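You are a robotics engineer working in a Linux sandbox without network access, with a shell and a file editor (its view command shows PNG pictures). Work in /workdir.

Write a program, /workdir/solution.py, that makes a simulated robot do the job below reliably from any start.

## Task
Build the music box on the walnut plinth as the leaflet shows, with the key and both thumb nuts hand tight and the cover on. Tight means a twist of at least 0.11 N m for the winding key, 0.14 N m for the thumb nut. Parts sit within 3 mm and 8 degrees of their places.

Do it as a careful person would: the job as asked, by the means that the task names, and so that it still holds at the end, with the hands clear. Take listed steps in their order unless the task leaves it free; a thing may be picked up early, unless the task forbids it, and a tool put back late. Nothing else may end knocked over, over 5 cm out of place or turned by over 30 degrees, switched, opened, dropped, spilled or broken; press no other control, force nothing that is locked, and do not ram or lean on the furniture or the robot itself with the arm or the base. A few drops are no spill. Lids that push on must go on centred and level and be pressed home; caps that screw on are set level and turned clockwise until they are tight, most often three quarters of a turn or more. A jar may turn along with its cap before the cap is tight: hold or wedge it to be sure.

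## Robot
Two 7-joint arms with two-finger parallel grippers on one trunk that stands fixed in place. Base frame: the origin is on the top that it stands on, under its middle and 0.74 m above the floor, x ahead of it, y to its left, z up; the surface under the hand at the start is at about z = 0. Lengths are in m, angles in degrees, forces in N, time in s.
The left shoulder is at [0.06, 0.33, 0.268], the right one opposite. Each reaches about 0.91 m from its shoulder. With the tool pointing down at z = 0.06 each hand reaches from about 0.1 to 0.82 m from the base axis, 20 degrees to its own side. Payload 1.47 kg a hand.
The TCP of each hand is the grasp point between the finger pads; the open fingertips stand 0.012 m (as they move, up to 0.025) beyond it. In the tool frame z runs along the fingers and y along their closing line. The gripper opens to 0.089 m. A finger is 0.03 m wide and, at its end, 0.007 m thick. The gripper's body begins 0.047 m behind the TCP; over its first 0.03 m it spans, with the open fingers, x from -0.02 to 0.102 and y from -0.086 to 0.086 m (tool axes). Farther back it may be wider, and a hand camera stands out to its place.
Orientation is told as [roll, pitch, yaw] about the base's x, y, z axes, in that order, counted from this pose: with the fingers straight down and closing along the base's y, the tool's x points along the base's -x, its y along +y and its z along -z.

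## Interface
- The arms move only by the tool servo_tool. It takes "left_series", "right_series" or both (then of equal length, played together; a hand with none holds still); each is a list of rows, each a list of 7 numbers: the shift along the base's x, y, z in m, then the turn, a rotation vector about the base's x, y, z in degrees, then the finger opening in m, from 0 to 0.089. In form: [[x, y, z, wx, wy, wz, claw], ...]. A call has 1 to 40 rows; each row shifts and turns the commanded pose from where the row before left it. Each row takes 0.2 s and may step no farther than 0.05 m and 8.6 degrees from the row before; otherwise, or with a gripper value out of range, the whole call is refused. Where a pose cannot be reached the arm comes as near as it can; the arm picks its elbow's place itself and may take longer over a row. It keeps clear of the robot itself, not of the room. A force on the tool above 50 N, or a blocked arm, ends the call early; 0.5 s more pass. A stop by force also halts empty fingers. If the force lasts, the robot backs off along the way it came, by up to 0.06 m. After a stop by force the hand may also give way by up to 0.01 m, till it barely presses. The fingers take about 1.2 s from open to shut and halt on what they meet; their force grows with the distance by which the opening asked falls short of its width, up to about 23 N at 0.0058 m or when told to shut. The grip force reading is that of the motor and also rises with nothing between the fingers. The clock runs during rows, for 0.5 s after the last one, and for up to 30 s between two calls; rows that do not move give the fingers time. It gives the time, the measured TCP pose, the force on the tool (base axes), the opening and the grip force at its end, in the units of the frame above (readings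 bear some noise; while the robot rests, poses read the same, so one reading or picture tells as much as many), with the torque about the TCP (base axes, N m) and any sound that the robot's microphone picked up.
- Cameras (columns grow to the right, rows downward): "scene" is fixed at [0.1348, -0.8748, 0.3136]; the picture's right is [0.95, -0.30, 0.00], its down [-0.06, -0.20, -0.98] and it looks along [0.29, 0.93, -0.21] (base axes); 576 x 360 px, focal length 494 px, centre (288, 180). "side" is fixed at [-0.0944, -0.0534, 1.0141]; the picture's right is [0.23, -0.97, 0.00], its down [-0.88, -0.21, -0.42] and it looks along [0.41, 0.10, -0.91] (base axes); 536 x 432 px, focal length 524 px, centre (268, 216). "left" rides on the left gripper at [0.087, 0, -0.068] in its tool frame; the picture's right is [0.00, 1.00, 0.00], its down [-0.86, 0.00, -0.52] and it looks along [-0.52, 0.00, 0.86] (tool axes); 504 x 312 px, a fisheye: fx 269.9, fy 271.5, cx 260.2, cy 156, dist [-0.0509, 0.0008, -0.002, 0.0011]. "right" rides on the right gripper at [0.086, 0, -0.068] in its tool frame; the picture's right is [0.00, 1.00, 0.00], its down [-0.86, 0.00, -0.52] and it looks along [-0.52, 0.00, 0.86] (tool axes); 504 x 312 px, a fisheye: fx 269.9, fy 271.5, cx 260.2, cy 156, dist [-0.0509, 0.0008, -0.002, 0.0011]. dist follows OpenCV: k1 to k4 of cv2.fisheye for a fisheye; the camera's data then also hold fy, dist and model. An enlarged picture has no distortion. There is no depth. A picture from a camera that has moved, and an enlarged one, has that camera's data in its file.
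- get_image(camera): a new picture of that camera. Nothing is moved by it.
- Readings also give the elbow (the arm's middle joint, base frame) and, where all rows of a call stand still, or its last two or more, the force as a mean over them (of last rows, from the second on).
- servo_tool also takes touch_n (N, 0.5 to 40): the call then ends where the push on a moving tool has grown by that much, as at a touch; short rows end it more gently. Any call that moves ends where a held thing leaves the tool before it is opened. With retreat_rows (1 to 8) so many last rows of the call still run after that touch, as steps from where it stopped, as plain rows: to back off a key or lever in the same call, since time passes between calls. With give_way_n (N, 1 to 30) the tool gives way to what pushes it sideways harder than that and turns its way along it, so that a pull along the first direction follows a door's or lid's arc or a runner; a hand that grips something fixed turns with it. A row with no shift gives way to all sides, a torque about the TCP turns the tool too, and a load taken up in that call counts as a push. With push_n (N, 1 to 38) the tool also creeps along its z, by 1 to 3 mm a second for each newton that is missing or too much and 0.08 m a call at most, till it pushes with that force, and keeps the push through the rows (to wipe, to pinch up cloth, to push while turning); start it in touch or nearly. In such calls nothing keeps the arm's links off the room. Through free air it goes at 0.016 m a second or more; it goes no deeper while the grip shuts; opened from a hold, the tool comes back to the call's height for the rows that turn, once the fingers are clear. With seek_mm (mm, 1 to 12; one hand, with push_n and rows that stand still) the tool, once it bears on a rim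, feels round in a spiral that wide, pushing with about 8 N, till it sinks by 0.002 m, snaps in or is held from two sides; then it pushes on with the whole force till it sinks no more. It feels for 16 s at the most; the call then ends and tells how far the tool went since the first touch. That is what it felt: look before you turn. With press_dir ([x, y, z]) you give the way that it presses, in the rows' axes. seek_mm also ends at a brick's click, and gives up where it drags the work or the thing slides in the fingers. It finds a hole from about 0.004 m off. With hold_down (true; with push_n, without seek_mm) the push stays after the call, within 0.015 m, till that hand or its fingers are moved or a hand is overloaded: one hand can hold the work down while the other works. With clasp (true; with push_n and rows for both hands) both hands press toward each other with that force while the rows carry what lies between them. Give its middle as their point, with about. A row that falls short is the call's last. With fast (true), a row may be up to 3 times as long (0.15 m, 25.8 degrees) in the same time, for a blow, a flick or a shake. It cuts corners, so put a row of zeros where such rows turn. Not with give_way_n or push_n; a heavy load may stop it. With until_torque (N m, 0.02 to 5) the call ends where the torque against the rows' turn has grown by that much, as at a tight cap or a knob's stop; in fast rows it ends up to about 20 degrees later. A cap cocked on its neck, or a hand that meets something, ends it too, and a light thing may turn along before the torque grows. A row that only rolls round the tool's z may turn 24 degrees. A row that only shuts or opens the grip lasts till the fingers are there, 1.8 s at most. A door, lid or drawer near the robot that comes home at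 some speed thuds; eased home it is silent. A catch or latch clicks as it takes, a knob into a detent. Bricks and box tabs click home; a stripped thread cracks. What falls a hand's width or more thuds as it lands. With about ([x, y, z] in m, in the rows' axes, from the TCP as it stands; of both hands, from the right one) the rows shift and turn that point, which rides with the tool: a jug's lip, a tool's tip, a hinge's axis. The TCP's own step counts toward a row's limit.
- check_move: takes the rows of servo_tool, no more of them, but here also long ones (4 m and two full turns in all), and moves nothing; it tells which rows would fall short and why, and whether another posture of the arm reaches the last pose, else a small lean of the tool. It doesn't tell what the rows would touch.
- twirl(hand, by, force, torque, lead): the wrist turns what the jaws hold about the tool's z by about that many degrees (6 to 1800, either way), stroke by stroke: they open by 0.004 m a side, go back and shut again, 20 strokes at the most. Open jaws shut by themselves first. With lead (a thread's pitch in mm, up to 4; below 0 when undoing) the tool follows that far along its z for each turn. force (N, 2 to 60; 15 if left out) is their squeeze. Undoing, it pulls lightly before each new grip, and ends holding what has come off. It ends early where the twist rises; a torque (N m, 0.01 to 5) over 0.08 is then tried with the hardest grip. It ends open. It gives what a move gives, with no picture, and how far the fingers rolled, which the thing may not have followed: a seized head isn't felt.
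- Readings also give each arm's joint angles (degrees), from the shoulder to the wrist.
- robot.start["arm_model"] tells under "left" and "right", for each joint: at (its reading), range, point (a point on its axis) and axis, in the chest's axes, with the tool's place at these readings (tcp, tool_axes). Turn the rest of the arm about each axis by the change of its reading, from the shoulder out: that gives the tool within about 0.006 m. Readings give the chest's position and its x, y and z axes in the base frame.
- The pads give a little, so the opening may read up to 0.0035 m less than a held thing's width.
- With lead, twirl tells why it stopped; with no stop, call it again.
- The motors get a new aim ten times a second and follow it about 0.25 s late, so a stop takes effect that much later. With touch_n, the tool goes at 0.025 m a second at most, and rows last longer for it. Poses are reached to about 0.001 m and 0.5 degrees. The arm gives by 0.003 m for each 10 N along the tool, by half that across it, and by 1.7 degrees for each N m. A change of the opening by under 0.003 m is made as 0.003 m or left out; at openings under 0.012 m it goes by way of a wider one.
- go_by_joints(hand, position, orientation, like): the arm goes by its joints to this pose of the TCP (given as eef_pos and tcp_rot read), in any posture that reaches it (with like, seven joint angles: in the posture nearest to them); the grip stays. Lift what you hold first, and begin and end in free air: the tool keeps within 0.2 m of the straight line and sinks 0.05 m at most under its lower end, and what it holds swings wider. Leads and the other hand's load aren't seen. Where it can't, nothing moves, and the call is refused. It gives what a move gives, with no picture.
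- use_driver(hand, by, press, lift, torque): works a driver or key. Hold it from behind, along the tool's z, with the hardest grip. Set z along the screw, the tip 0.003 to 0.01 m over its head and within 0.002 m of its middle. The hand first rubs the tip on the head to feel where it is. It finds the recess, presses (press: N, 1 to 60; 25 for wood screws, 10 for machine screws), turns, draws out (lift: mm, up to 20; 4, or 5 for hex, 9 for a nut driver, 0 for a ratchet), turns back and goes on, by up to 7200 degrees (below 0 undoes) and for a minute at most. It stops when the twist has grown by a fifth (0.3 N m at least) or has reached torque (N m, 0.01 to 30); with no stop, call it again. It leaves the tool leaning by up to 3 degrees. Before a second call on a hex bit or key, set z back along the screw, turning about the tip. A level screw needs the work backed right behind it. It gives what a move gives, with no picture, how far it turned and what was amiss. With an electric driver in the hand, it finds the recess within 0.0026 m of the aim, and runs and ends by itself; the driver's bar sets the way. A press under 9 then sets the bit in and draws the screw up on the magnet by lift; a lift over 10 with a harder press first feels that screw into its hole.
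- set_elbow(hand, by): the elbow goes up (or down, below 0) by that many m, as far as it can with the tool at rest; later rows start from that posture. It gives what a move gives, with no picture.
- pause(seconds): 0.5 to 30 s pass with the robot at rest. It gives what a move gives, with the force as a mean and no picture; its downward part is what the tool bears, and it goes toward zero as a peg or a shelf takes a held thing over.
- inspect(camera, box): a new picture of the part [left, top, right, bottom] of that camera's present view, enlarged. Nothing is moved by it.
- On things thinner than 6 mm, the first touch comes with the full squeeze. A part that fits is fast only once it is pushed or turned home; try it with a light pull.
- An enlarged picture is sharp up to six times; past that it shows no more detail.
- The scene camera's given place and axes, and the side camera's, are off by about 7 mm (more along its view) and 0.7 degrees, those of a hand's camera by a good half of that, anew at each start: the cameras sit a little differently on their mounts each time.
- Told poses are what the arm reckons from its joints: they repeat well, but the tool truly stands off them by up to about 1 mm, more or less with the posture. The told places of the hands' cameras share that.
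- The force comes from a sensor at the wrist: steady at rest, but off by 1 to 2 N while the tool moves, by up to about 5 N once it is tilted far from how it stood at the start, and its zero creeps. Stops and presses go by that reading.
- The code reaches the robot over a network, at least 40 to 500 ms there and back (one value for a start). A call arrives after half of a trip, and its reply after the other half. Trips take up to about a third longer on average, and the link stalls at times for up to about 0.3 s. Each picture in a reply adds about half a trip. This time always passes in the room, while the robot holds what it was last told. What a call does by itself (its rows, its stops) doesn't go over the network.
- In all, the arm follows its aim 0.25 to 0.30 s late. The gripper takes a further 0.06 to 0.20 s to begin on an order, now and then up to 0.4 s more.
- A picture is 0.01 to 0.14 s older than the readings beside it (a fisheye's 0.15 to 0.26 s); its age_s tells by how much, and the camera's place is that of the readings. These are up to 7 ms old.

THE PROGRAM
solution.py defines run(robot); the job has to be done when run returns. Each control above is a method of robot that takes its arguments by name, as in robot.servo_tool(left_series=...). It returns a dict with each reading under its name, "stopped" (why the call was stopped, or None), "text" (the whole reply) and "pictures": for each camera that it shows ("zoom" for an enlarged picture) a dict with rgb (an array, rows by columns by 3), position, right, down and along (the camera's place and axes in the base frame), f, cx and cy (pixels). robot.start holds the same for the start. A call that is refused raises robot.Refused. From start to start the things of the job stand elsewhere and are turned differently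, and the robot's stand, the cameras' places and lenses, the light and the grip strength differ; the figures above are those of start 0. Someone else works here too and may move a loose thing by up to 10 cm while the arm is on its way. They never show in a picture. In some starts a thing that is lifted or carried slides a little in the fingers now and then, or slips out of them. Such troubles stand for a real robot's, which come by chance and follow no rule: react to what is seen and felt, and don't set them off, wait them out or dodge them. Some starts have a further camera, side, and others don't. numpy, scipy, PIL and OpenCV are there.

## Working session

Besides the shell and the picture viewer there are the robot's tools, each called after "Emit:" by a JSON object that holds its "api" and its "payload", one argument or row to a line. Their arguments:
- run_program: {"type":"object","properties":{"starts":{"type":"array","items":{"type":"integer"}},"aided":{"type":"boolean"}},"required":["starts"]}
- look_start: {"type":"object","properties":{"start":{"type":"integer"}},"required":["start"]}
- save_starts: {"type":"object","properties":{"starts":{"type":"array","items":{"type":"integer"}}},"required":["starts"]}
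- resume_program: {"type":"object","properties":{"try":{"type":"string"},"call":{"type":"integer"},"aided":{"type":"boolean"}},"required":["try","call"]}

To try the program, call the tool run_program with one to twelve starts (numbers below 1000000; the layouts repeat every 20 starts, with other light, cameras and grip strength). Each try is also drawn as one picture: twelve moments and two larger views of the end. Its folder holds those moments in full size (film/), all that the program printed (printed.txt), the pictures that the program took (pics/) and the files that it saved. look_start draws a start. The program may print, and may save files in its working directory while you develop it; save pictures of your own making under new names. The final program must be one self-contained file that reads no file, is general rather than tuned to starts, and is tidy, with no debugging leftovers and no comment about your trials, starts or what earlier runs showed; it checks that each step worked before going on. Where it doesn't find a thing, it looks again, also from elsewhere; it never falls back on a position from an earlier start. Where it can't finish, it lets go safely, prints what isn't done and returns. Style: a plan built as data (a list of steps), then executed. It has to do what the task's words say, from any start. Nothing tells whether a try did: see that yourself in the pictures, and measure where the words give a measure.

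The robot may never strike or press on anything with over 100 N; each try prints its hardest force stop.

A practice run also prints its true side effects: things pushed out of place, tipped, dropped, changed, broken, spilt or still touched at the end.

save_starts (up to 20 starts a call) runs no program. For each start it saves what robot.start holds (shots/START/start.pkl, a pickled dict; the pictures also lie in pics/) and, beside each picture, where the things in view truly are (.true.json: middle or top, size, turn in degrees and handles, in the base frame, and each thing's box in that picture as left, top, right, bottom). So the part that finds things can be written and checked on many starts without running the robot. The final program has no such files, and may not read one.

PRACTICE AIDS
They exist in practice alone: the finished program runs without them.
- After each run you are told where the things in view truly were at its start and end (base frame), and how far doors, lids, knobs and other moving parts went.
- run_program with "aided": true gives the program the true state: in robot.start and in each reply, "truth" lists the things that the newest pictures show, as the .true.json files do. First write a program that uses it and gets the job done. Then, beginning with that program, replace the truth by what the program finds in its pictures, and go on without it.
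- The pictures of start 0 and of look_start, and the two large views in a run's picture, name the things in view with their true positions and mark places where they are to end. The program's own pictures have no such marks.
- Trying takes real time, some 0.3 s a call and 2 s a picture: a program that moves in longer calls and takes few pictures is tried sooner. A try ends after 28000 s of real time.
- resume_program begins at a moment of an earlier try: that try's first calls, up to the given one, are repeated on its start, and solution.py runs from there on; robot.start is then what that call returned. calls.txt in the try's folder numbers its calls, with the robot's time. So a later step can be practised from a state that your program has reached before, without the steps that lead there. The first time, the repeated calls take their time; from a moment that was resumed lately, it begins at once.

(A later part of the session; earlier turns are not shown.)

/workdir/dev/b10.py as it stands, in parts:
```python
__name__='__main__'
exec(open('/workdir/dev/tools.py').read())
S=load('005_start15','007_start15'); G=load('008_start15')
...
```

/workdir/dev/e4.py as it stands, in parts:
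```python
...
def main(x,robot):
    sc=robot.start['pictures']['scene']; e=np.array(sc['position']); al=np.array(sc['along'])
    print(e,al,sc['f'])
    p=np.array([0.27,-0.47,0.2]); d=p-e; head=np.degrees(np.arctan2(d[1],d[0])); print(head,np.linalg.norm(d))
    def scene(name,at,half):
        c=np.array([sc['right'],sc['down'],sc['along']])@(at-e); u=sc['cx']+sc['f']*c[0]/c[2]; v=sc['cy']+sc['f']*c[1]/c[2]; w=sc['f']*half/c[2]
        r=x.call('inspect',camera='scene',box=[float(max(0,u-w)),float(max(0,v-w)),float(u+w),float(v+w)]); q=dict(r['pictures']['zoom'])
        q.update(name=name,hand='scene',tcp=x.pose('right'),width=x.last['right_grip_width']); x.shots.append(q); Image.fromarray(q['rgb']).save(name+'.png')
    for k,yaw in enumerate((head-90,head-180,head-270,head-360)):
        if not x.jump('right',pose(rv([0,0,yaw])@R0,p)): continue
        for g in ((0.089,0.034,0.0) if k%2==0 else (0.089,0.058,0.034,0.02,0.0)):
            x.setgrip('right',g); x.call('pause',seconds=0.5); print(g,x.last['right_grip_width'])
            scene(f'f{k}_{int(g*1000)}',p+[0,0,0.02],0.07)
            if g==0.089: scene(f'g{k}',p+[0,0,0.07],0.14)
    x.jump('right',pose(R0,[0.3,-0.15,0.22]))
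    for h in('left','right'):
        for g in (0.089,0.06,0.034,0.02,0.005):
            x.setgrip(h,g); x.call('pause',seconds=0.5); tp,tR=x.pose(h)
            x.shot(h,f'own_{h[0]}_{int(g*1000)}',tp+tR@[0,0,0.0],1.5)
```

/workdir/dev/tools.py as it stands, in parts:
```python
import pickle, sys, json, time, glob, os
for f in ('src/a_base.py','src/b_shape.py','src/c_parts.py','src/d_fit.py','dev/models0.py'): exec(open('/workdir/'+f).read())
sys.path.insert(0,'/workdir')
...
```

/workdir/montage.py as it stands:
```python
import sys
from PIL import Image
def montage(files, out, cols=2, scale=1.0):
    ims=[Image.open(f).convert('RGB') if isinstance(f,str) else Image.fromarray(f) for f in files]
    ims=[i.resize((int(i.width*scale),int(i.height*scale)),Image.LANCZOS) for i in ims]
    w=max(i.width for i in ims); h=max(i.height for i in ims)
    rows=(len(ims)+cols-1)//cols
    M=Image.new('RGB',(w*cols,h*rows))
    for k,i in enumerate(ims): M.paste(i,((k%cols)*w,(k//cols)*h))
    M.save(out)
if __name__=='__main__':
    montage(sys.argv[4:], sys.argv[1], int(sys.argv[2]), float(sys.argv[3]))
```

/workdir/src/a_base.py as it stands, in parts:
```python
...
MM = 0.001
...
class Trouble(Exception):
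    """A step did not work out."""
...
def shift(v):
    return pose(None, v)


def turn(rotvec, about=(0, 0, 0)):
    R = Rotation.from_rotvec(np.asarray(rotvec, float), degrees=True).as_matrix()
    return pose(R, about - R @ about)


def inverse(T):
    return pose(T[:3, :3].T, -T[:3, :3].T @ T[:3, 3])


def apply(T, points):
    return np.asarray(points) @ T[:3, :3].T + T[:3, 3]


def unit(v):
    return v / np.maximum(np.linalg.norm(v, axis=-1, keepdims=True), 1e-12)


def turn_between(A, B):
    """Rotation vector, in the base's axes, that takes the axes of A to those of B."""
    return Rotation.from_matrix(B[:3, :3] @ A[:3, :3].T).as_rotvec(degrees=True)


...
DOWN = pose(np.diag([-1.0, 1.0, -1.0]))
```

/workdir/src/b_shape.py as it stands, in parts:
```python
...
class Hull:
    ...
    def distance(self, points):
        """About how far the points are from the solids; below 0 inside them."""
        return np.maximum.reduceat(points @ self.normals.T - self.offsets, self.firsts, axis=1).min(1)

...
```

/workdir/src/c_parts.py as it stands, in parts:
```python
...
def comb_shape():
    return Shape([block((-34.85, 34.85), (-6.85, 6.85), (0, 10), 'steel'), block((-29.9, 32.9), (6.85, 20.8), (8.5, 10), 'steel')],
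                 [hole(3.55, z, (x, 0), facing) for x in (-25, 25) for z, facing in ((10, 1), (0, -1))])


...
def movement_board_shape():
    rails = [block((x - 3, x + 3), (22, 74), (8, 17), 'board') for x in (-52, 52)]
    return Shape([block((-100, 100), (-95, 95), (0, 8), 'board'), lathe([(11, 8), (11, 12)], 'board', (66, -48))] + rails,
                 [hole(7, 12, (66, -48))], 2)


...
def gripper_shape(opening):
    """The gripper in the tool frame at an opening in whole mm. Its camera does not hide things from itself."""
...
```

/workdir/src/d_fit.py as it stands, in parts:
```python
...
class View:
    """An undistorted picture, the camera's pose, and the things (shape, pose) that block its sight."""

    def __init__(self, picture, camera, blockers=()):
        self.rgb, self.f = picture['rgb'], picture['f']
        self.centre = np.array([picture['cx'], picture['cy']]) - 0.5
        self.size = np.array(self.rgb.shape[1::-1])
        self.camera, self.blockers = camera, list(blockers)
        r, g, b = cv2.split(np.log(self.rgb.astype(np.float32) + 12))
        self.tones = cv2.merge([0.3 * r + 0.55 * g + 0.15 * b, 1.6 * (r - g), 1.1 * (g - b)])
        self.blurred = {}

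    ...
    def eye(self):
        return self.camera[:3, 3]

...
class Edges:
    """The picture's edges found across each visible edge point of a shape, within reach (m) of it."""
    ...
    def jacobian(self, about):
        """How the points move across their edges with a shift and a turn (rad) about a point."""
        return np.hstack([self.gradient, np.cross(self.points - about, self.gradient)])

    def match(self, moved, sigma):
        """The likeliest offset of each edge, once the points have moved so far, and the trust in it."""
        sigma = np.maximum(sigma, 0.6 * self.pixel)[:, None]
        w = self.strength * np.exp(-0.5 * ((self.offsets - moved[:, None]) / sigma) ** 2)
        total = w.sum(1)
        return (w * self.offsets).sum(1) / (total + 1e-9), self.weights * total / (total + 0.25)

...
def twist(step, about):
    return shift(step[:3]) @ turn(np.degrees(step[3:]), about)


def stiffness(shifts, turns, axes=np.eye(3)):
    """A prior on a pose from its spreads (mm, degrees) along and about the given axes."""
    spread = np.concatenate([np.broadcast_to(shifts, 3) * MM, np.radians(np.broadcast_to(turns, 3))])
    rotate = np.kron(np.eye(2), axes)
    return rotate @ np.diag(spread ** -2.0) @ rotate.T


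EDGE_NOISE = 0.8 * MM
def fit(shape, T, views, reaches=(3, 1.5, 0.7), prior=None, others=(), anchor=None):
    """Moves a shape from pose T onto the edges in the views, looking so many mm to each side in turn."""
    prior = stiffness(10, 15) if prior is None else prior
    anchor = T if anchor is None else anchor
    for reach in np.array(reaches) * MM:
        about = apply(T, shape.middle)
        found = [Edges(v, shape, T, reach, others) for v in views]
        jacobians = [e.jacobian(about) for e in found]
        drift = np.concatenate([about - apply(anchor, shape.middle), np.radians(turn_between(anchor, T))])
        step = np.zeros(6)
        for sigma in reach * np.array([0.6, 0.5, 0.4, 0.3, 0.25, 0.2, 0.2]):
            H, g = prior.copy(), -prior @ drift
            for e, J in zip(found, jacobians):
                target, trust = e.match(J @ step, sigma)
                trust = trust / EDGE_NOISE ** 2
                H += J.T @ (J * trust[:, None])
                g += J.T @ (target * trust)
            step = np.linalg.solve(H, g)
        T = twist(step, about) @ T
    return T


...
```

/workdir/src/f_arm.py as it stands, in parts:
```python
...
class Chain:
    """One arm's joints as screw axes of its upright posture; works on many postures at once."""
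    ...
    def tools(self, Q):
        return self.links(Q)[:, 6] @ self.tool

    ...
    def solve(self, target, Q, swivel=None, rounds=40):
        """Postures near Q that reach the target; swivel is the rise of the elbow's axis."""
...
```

View /tmp/m2.png

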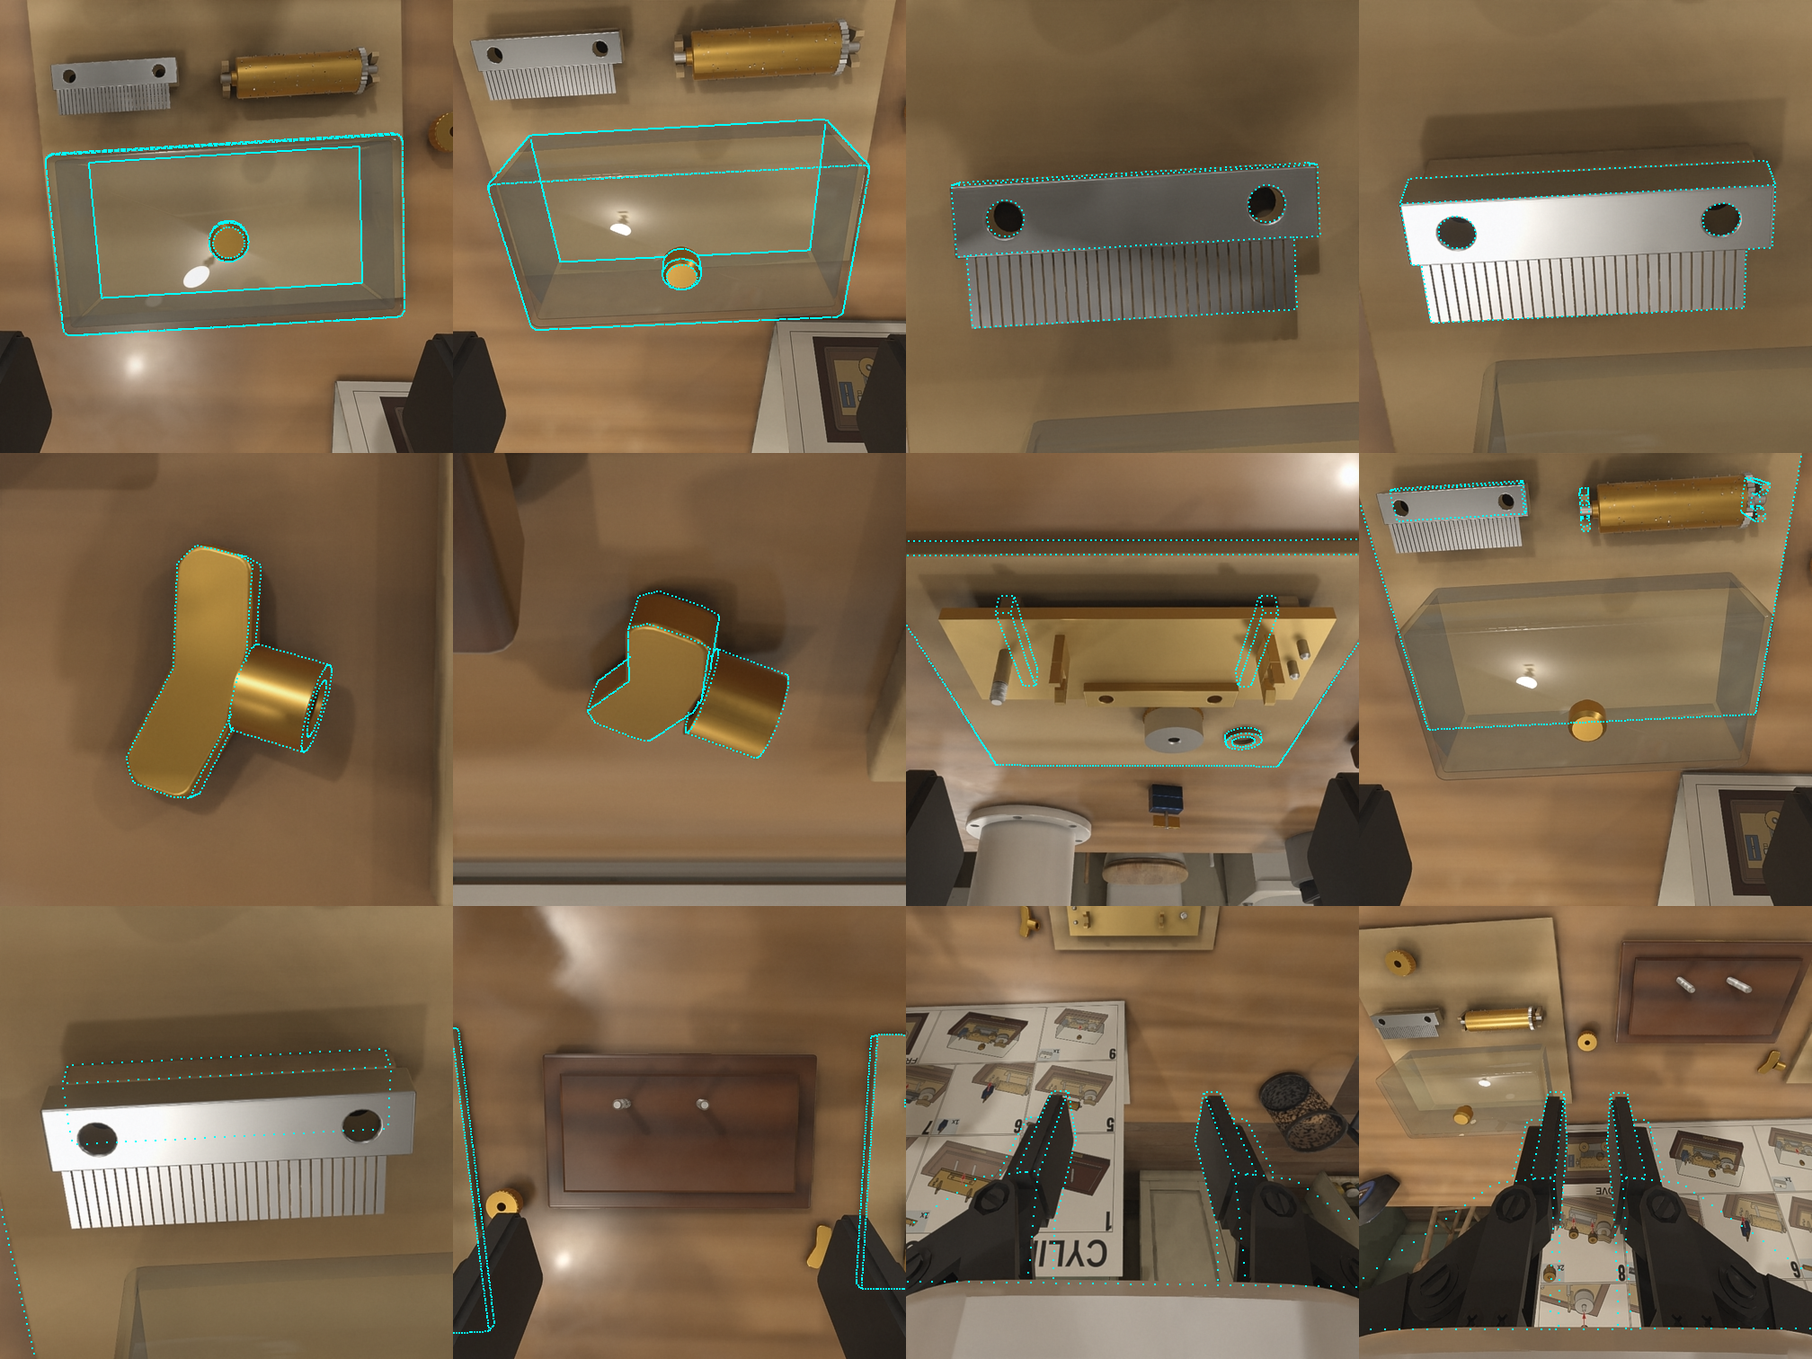

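```bash
cd /workdir; sed -i 's/for x in (-52, 52)\]/for x in (-54.5, 54.5)]/; s/block((x - 3, x + 3), (22, 74)/block((x - 4, x + 4), (23, 73)/; s/block((-34.85, 34.85), (-6.85, 6.85)/block((-34.82, 34.82), (-6.8, 6.8)/; s/(6.85, 20.8)/(6.8, 20.7)/' src/c_parts.py
python3 - <<'EOF'
s=open('src/d_fit.py').read()
s=s.replace('''    def __init__(self, picture, camera, blockers=()):
        self.rgb, self.f = picture['rgb'], picture['f']
''','''    def __init__(self, picture, mount, blockers=()):
        self.rgb, self.f = picture['rgb'], picture['f']
        axes = Rotation.from_matrix(np.column_stack([picture[k] for k in ('right', 'down', 'along')])).as_matrix()
        self.told = pose(axes, picture['position'])
''').replace("self.camera, self.blockers = camera, list(blockers)","self.camera, self.blockers = self.told @ mount, list(blockers)")
s+='''

def offset(A, B, point):
    """The shift of a point of a thing, and the thing's turn (rad), from pose A to pose B."""
    return np.concatenate([apply(B, point) - apply(A, point), np.radians(turn_between(A, B))])


def camera_mount(shape, sightings):
    """The camera's true pose in its told frame, the shape's pose and the worst misfit, from (view, pose) sightings."""
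    floor = np.linalg.inv(stiffness(0.15, 0.05))
    whiten = []
    for view, T in sightings:
        edges = Edges(view, shape, T, 0.7 * MM)
        J, trust = edges.jacobian(apply(T, shape.middle)), edges.match(np.zeros(len(edges.index)), 0.2 * MM)[1]
        spread = np.linalg.inv(J.T @ (J * trust[:, None]) / EDGE_NOISE ** 2 + stiffness(20, 20)) + floor
        whiten.append(np.linalg.inv(np.linalg.cholesky(spread)))
    first = sightings[0][1]

    def unpack(x):
        return twist(x[:6], np.zeros(3)), twist(x[6:], first[:3, 3]) @ first

    def misfits(x):
        mount, T = unpack(x)
        each = [W @ offset(seen, view.camera @ inverse(view.told @ mount) @ T, shape.middle)
                for (view, seen), W in zip(sightings, whiten)]
        return np.concatenate(each + [x[:3] / (5 * MM), x[3:6] / np.radians(0.6), T[:2, 2] / np.radians(0.1)])

    answer = least_squares(misfits, np.zeros(12), x_scale=MM)
    return *unpack(answer.x), np.linalg.norm(answer.fun[:6 * len(sightings)].reshape(-1, 6), axis=1)
'''
s=s.replace("drift = np.concatenate([about - apply(anchor, shape.middle), np.radians(turn_between(anchor, T))])","drift = offset(anchor, T, shape.middle)")
open('src/d_fit.py','w').write(s)
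s=open('dev/tools.py').read()
s+='''
_View=View
def VW(p,cam):
    v=_View(p,np.eye(4)); v.camera=cam; return v
'''
open('dev/tools.py','w').write(s)
EOF
cat > src/g_hand.py <<'EOF'


# ---------------------------------------------------------------------------
# The bench and the two hands
# ---------------------------------------------------------------------------

WIDE_OPEN = 0.089
CAMERA = pose(turn(Y * -31.16)[:3, :3] @ np.array([[0, -1, 0], [1, 0, 0], [0, 0, 1]]), (0.0865, 0, -0.068))


class Thing:
    def __init__(self, name, kind):
        self.name, self.kind, self.shape = name, kind, kind.shape
        self.pose, self.mounted = None, False

    @property
    def middle(self):
        return apply(self.pose, self.shape.middle)


class Bench:
    """The robot, its latest readings and what is known of the things on the table."""

    def __init__(self, robot, kinds):
        self.robot, self.readings = robot, robot.start
        self.things = {name: Thing(name, kind) for name, kind in kinds.items()}
        self.level, self.walls = 0.0, (-0.75, 0.5)
        self.hands = [Hand(self, 'left', 1), Hand(self, 'right', -1)]

    def call(self, control, **arguments):
        reply = getattr(self.robot, control)(**arguments)
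        if 'left_eef_pos' in reply:
            self.readings = reply
        return reply

    def standing(self, *but):
        """Shape and pose of each thing whose place is known and that no hand holds."""
        but += tuple(hand.held for hand in self.hands)
        return [(t.shape, t.pose) for t in self.things.values() if t.pose is not None and t not in but]


class Hand:
    def __init__(self, bench, name, side):
        self.bench, self.name, self.side = bench, name, side
        start = bench.readings
        self.chain = Chain(start['arm_model'][name], pose(np.array(start['chest axes']).T, start['chest position']), side)
        self.picture = start['pictures'][name]
        self.opening, self.mount = WIDE_OPEN, np.eye(4)
        self.held, self.hold = None, None

    def reading(self, what):
        return np.array(self.bench.readings[f'{self.name}_{what}'], float)

    @property
    def pose(self):
        axes = Rotation.from_euler('xyz', self.reading('tcp_rot'), degrees=True).as_matrix()
        return pose(axes @ DOWN[:3, :3], self.reading('eef_pos'))

    @property
    def joints(self):
        return self.reading('joint angles')

    @property
    def width(self):
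        return float(self.reading('grip_width'))

    @property
    def shape(self):
        return gripper_shape(round(self.width / MM))

    @property
    def other(self):
        return next(hand for hand in self.bench.hands if hand is not self)

    # Moves by rows

    def play(self, rows, **options):
        """Plays rows of shift and turn; tells why they were stopped, if they were."""
        rows = [[*map(float, row), self.opening] for row in rows]
        for first in range(0, len(rows), 40):
            reply = self.bench.call('servo_tool', **{f'{self.name}_series': rows[first:first + 40]}, **options)
            if reply['stopped']:
                return reply['stopped']
        return None

    def glide(self, target, pace=0.02, **options):
        """Goes straight to a pose, by at most pace (m) a row."""
        move, swing = target[:3, 3] - self.pose[:3, 3], turn_between(self.pose, target)
        count = int(np.ceil(max(np.linalg.norm(move) / pace, np.linalg.norm(swing) / 5, 1)))
        rest = [np.zeros(6)] if np.linalg.norm(move) > 3 * MM else []
        return self.play([np.concatenate([move, swing]) / count] * count + rest, **options)

    def settle(self, target, point=(0, 0, 0), tolerance=0.25 * MM):
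        """Corrects the pose until a point of the tool is this near its target."""
        for _ in range(6):
            miss = offset(self.pose, target, point)
            if np.linalg.norm(miss[:2]) < tolerance and abs(miss[2]) < 2 * tolerance and np.linalg.norm(miss[3:]) < 0.006:
                break
            self.glide(target)

    def open_to(self, opening):
        self.opening = float(np.clip(opening, 0, WIDE_OPEN))
        self.play([np.zeros(6)])

    def pause(self, seconds=0.5):
        self.bench.call('pause', seconds=seconds)

    # Moves by joints

    def room(self, Q, whole=True):
        """For each posture, how far the arm stays from all else; the gripper counts against things only if whole."""
        chain, bench = self.chain, self.bench
        balls, radius, link = chain.balls(Q), chain.ball_radius, chain.ball_link
        foot, foot_radius = balls[0, link == 0], radius[link == 0]
        balls, radius, link = balls[:, link > 0], radius[link > 0], link[link > 0]
        x, y, z = balls.transpose(2, 0, 1)
        others = self.other.chain.balls(self.other.joints[None])[0]
        far = [bench.walls[1] - y, y - bench.walls[0], np.hypot(x + 0.2 * z - 0.01, y) - 0.055,
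               (np.linalg.norm(balls[:, :, None] - others, axis=-1) - self.other.chain.ball_radius).min(2),
               (np.linalg.norm(balls[:, :, None] - foot, axis=-1) - foot_radius).min(2) + (link < 5)]
        near = [z - bench.level] + [shape.hull.distance(apply(inverse(T), balls.reshape(-1, 3))).reshape(z.shape)
                                    for shape, T in bench.standing()]
        room = (np.minimum(np.min(far, 0), np.min(near, 0) + (link == 6) * (not whole)) - radius).min(1)
        if self.held and whole:
            load = apply(self.hold, self.held.shape.frame[::1 + len(self.held.shape.frame) // 60])
            points = np.array([apply(T, load) for T in chain.tools(Q)])
            room = np.minimum(room, points[..., 2].min(1) - bench.level)
            for shape, T in bench.standing():
                room = np.minimum(room, shape.hull.distance(apply(inverse(T), points.reshape(-1, 3))).reshape(len(Q), -1).min(1))
        return room

    def postures(self, target):
        """The postures that reach a pose and leave room, and their costs, the best first."""
        Q = self.chain.postures(target)
        if not len(Q):
            return Q, np.zeros(0)
        room, slack = self.room(Q, whole=False), self.chain.slack(Q)
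        cost = (60 * np.maximum(0, 0.06 - room) + (np.maximum(0, 18 - slack) ** 2).sum(1) / 100
                + (np.abs(Q[:, 2]) + np.abs(Q[:, 4])) / 120 + np.maximum(0, 20 - np.abs(Q[:, 5])) / 10)
        order = [k for k in np.argsort(cost) if room[k] > 0.004 and slack[k].min() > 4]
        return Q[order], cost[order]

    def raised(self, T, height):
        """This pose, lifted if need be until the gripper and its load are that high."""
        points = self.shape.corners
        if self.held:
            points = np.vstack([points, apply(self.hold, self.held.shape.corners)])
        return shift(Z * max(0, height - apply(T, points)[:, 2].min())) @ T

    def travel(self, target, least=0.0):
        """Rises, crosses over by the joints and arrives at or straight above the target, at least so far above."""
        postures = self.postures(target)[0][:8]
        for height in (0.045, 0.075, 0.1, 0.13, 0.18, 0.25):
            begin, end = self.raised(self.pose, height), self.raised(shift(Z * least) @ target, height)
            (first,), reached = self.chain.solve(begin, [self.joints])
            if not reached[0] or not len(postures):
                continue
            for last, good in zip(*self.chain.solve(end, postures)):
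                room = self.room(np.linspace(first, last, 4 + int(np.abs(last - first).max() / 5)))
                if not good or room.min() < min(0.012, max(0.002, min(room[0], room[-1]) - 0.001)):
                    continue
                if np.linalg.norm(begin[:3, 3] - self.pose[:3, 3]) > MM:
                    self.expect_free(self.glide(begin))
                if self.jump(end, last):
                    return
        raise Trouble(f'the {self.name} arm finds no free way')

    def jump(self, target, like):
        angles = Rotation.from_matrix(target[:3, :3] @ DOWN[:3, :3]).as_euler('xyz', degrees=True)
        try:
            reply = self.bench.call('go_by_joints', hand=self.name, position=target[:3, 3].tolist(),
                                    orientation=angles.tolist(), like=like.tolist())
        except self.bench.robot.Refused:
            return False
        self.expect_free(reply['stopped'])
        return True

    def expect_free(self, stopped):
        if stopped:
            raise Trouble(f'the {self.name} arm was stopped: {stopped}')

    def go(self, target):
        self.travel(target)
        if np.linalg.norm(target[:3, 3] - self.pose[:3, 3]) > 2 * MM:
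            self.expect_free(self.glide(target))

    # Pictures

    def look(self, point, radius):
        """An enlarged picture of what lies within a radius of a point."""
        self.pause()
        lens, (rows, columns) = self.picture, self.picture['rgb'].shape[:2]
        sight = apply(inverse(self.pose @ CAMERA @ self.mount), point)
        off_axis = np.arctan2(np.hypot(*sight[:2]), sight[2])
        reach = lens['f'] * off_axis * (1 + lens['dist'][0] * off_axis ** 2)
        half = np.clip(lens['f'] * radius / np.linalg.norm(sight), rows / 12, rows / 2)
        half = np.array([min(columns / 2, half * columns / rows), half])
        middle = np.clip((lens['cx'], lens['cy']) + reach * unit(sight[:2]), half, (columns, rows) - half)
        reply = self.bench.call('inspect', camera=self.name, box=[*map(float, middle - half), *map(float, middle + half)])
        return View(reply['pictures']['zoom'], self.mount, [(self.shape, self.pose)])
EOF
python3 - <<'EOF'
import pickle,numpy as np
s=pickle.load(open('/workdir/shots/15/start.pkl','rb'))
print({k:v for k,v in s['pictures']['left'].items() if k!='rgb'})
S=pickle.load(open('/workdir/runs/007_start15/shots.pkl','rb'))
for p in S[:12]+S[-3:]: print(p['name'],p['f'],p['cx'],p['cy'],p['rgb'].shape, p['text'][:200].replace('\n','|'))
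EOF
tail -30 runs/008_start15/calls.txt | cut -c1-220
```

```text
{'position': array([0.3699, 0.2216, 0.3553]), 'right': array([1.1e-03, 1.0e+00, 5.0e-04]), 'down': array([ 0.8551, -0.0013,  0.5185]), 'along': array([ 5.185e-01, -1.000e-04, -8.551e-01]), 'f': 269.9, 'cx': 260.2, 'cy': 156.0, 'fy': 271.5, 'dist': array([-0.0509,  0.0008, -0.002 ,  0.0011]), 'model': 'fisheye', 'age_s': 0.216}
bed_l_0_0 501.3 251.3 252.9 (504, 504, 3) 1.86 times; it has an f, cx and cy of its own
bedA_0_0 1237.9 -56.0 252.1 (504, 504, 3) 4.59 times; it has an f, cx and cy of its own
bedB_0_0 1221.2 587.2 257.0 (504, 504, 3) 4.52 times; it has an f, cx and cy of its own
bed_l_90_-30 501.5 251.7 252.0 (504, 504, 3) 1.86 times; it has an f, cx and cy of its own
bedA_90_-30 1307.7 252.5 124.8 (504, 504, 3) 4.85 times; it has an f, cx and cy of its own
bedB_90_-30 1290.8 249.8 471.2 (504, 504, 3) 4.78 times; it has an f, cx and cy of its own
bed_l_90_10 501.3 252.6 250.8 (504, 504, 3) 1.86 times; it has an f, cx and cy of its own
bedA_90_10 1279.2 253.4 -18.3 (504, 504, 3) 4.74 times; it has an f, cx and cy of its own
bedB_90_10 1256.6 253.4 600.1 (504, 504, 3) 4.66 times; it has an f, cx and cy of its own
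bed_l_180_0 501.3 252.6 250.3 (504, 504, 3) 1.86 times; it has an f, cx and cy of its own
bedA_180_0 1237.9 561.4 247.8 (504, 504, 3) 4.59 times; it has an f, cx and cy of its own
bedB_180_0 1221.2 -83.6 249.0 (504, 504, 3) 4.52 times; it has an f, cx and cy of its own
cover_r_-90_-25 485.9 248.7 254.0 (504, 504, 3) 1.80 times; it has an f, cx and cy of its own
cover_r_-180_15 486.3 252.9 251.1 (504, 504, 3) 1.80 times; it has an f, cx and cy of its own
cover_r_-270_-25 486.3 251.4 252.4 (504, 504, 3) 1.80 times; it has an f, cx and cy of its own
58 88.8 s servo_tool
59 90.2 s pause
60 90.5 s inspect
61 92.6 s servo_tool
62 93.9 s pause
63 94.3 s inspect
64 96.3 s servo_tool
65 97.7 s pause
66 98.0 s inspect
67 99.8 s servo_tool
68 101.2 s pause
69 101.6 s inspect
70 103.4 s servo_tool
71 104.8 s pause
72 105.1 s inspect
73 107.8 s servo_tool
74 109.1 s pause
75 109.5 s inspect
76 111.5 s servo_tool
77 112.9 s pause
78 113.2 s inspect
79 115.3 s servo_tool
80 116.6 s pause
81 117.0 s inspect
82 118.6 s servo_tool
83 120.0 s pause
84 120.3 s inspect
85 122.0 s servo_tool
86 123.3 s pause
87 123.7 s inspect
```

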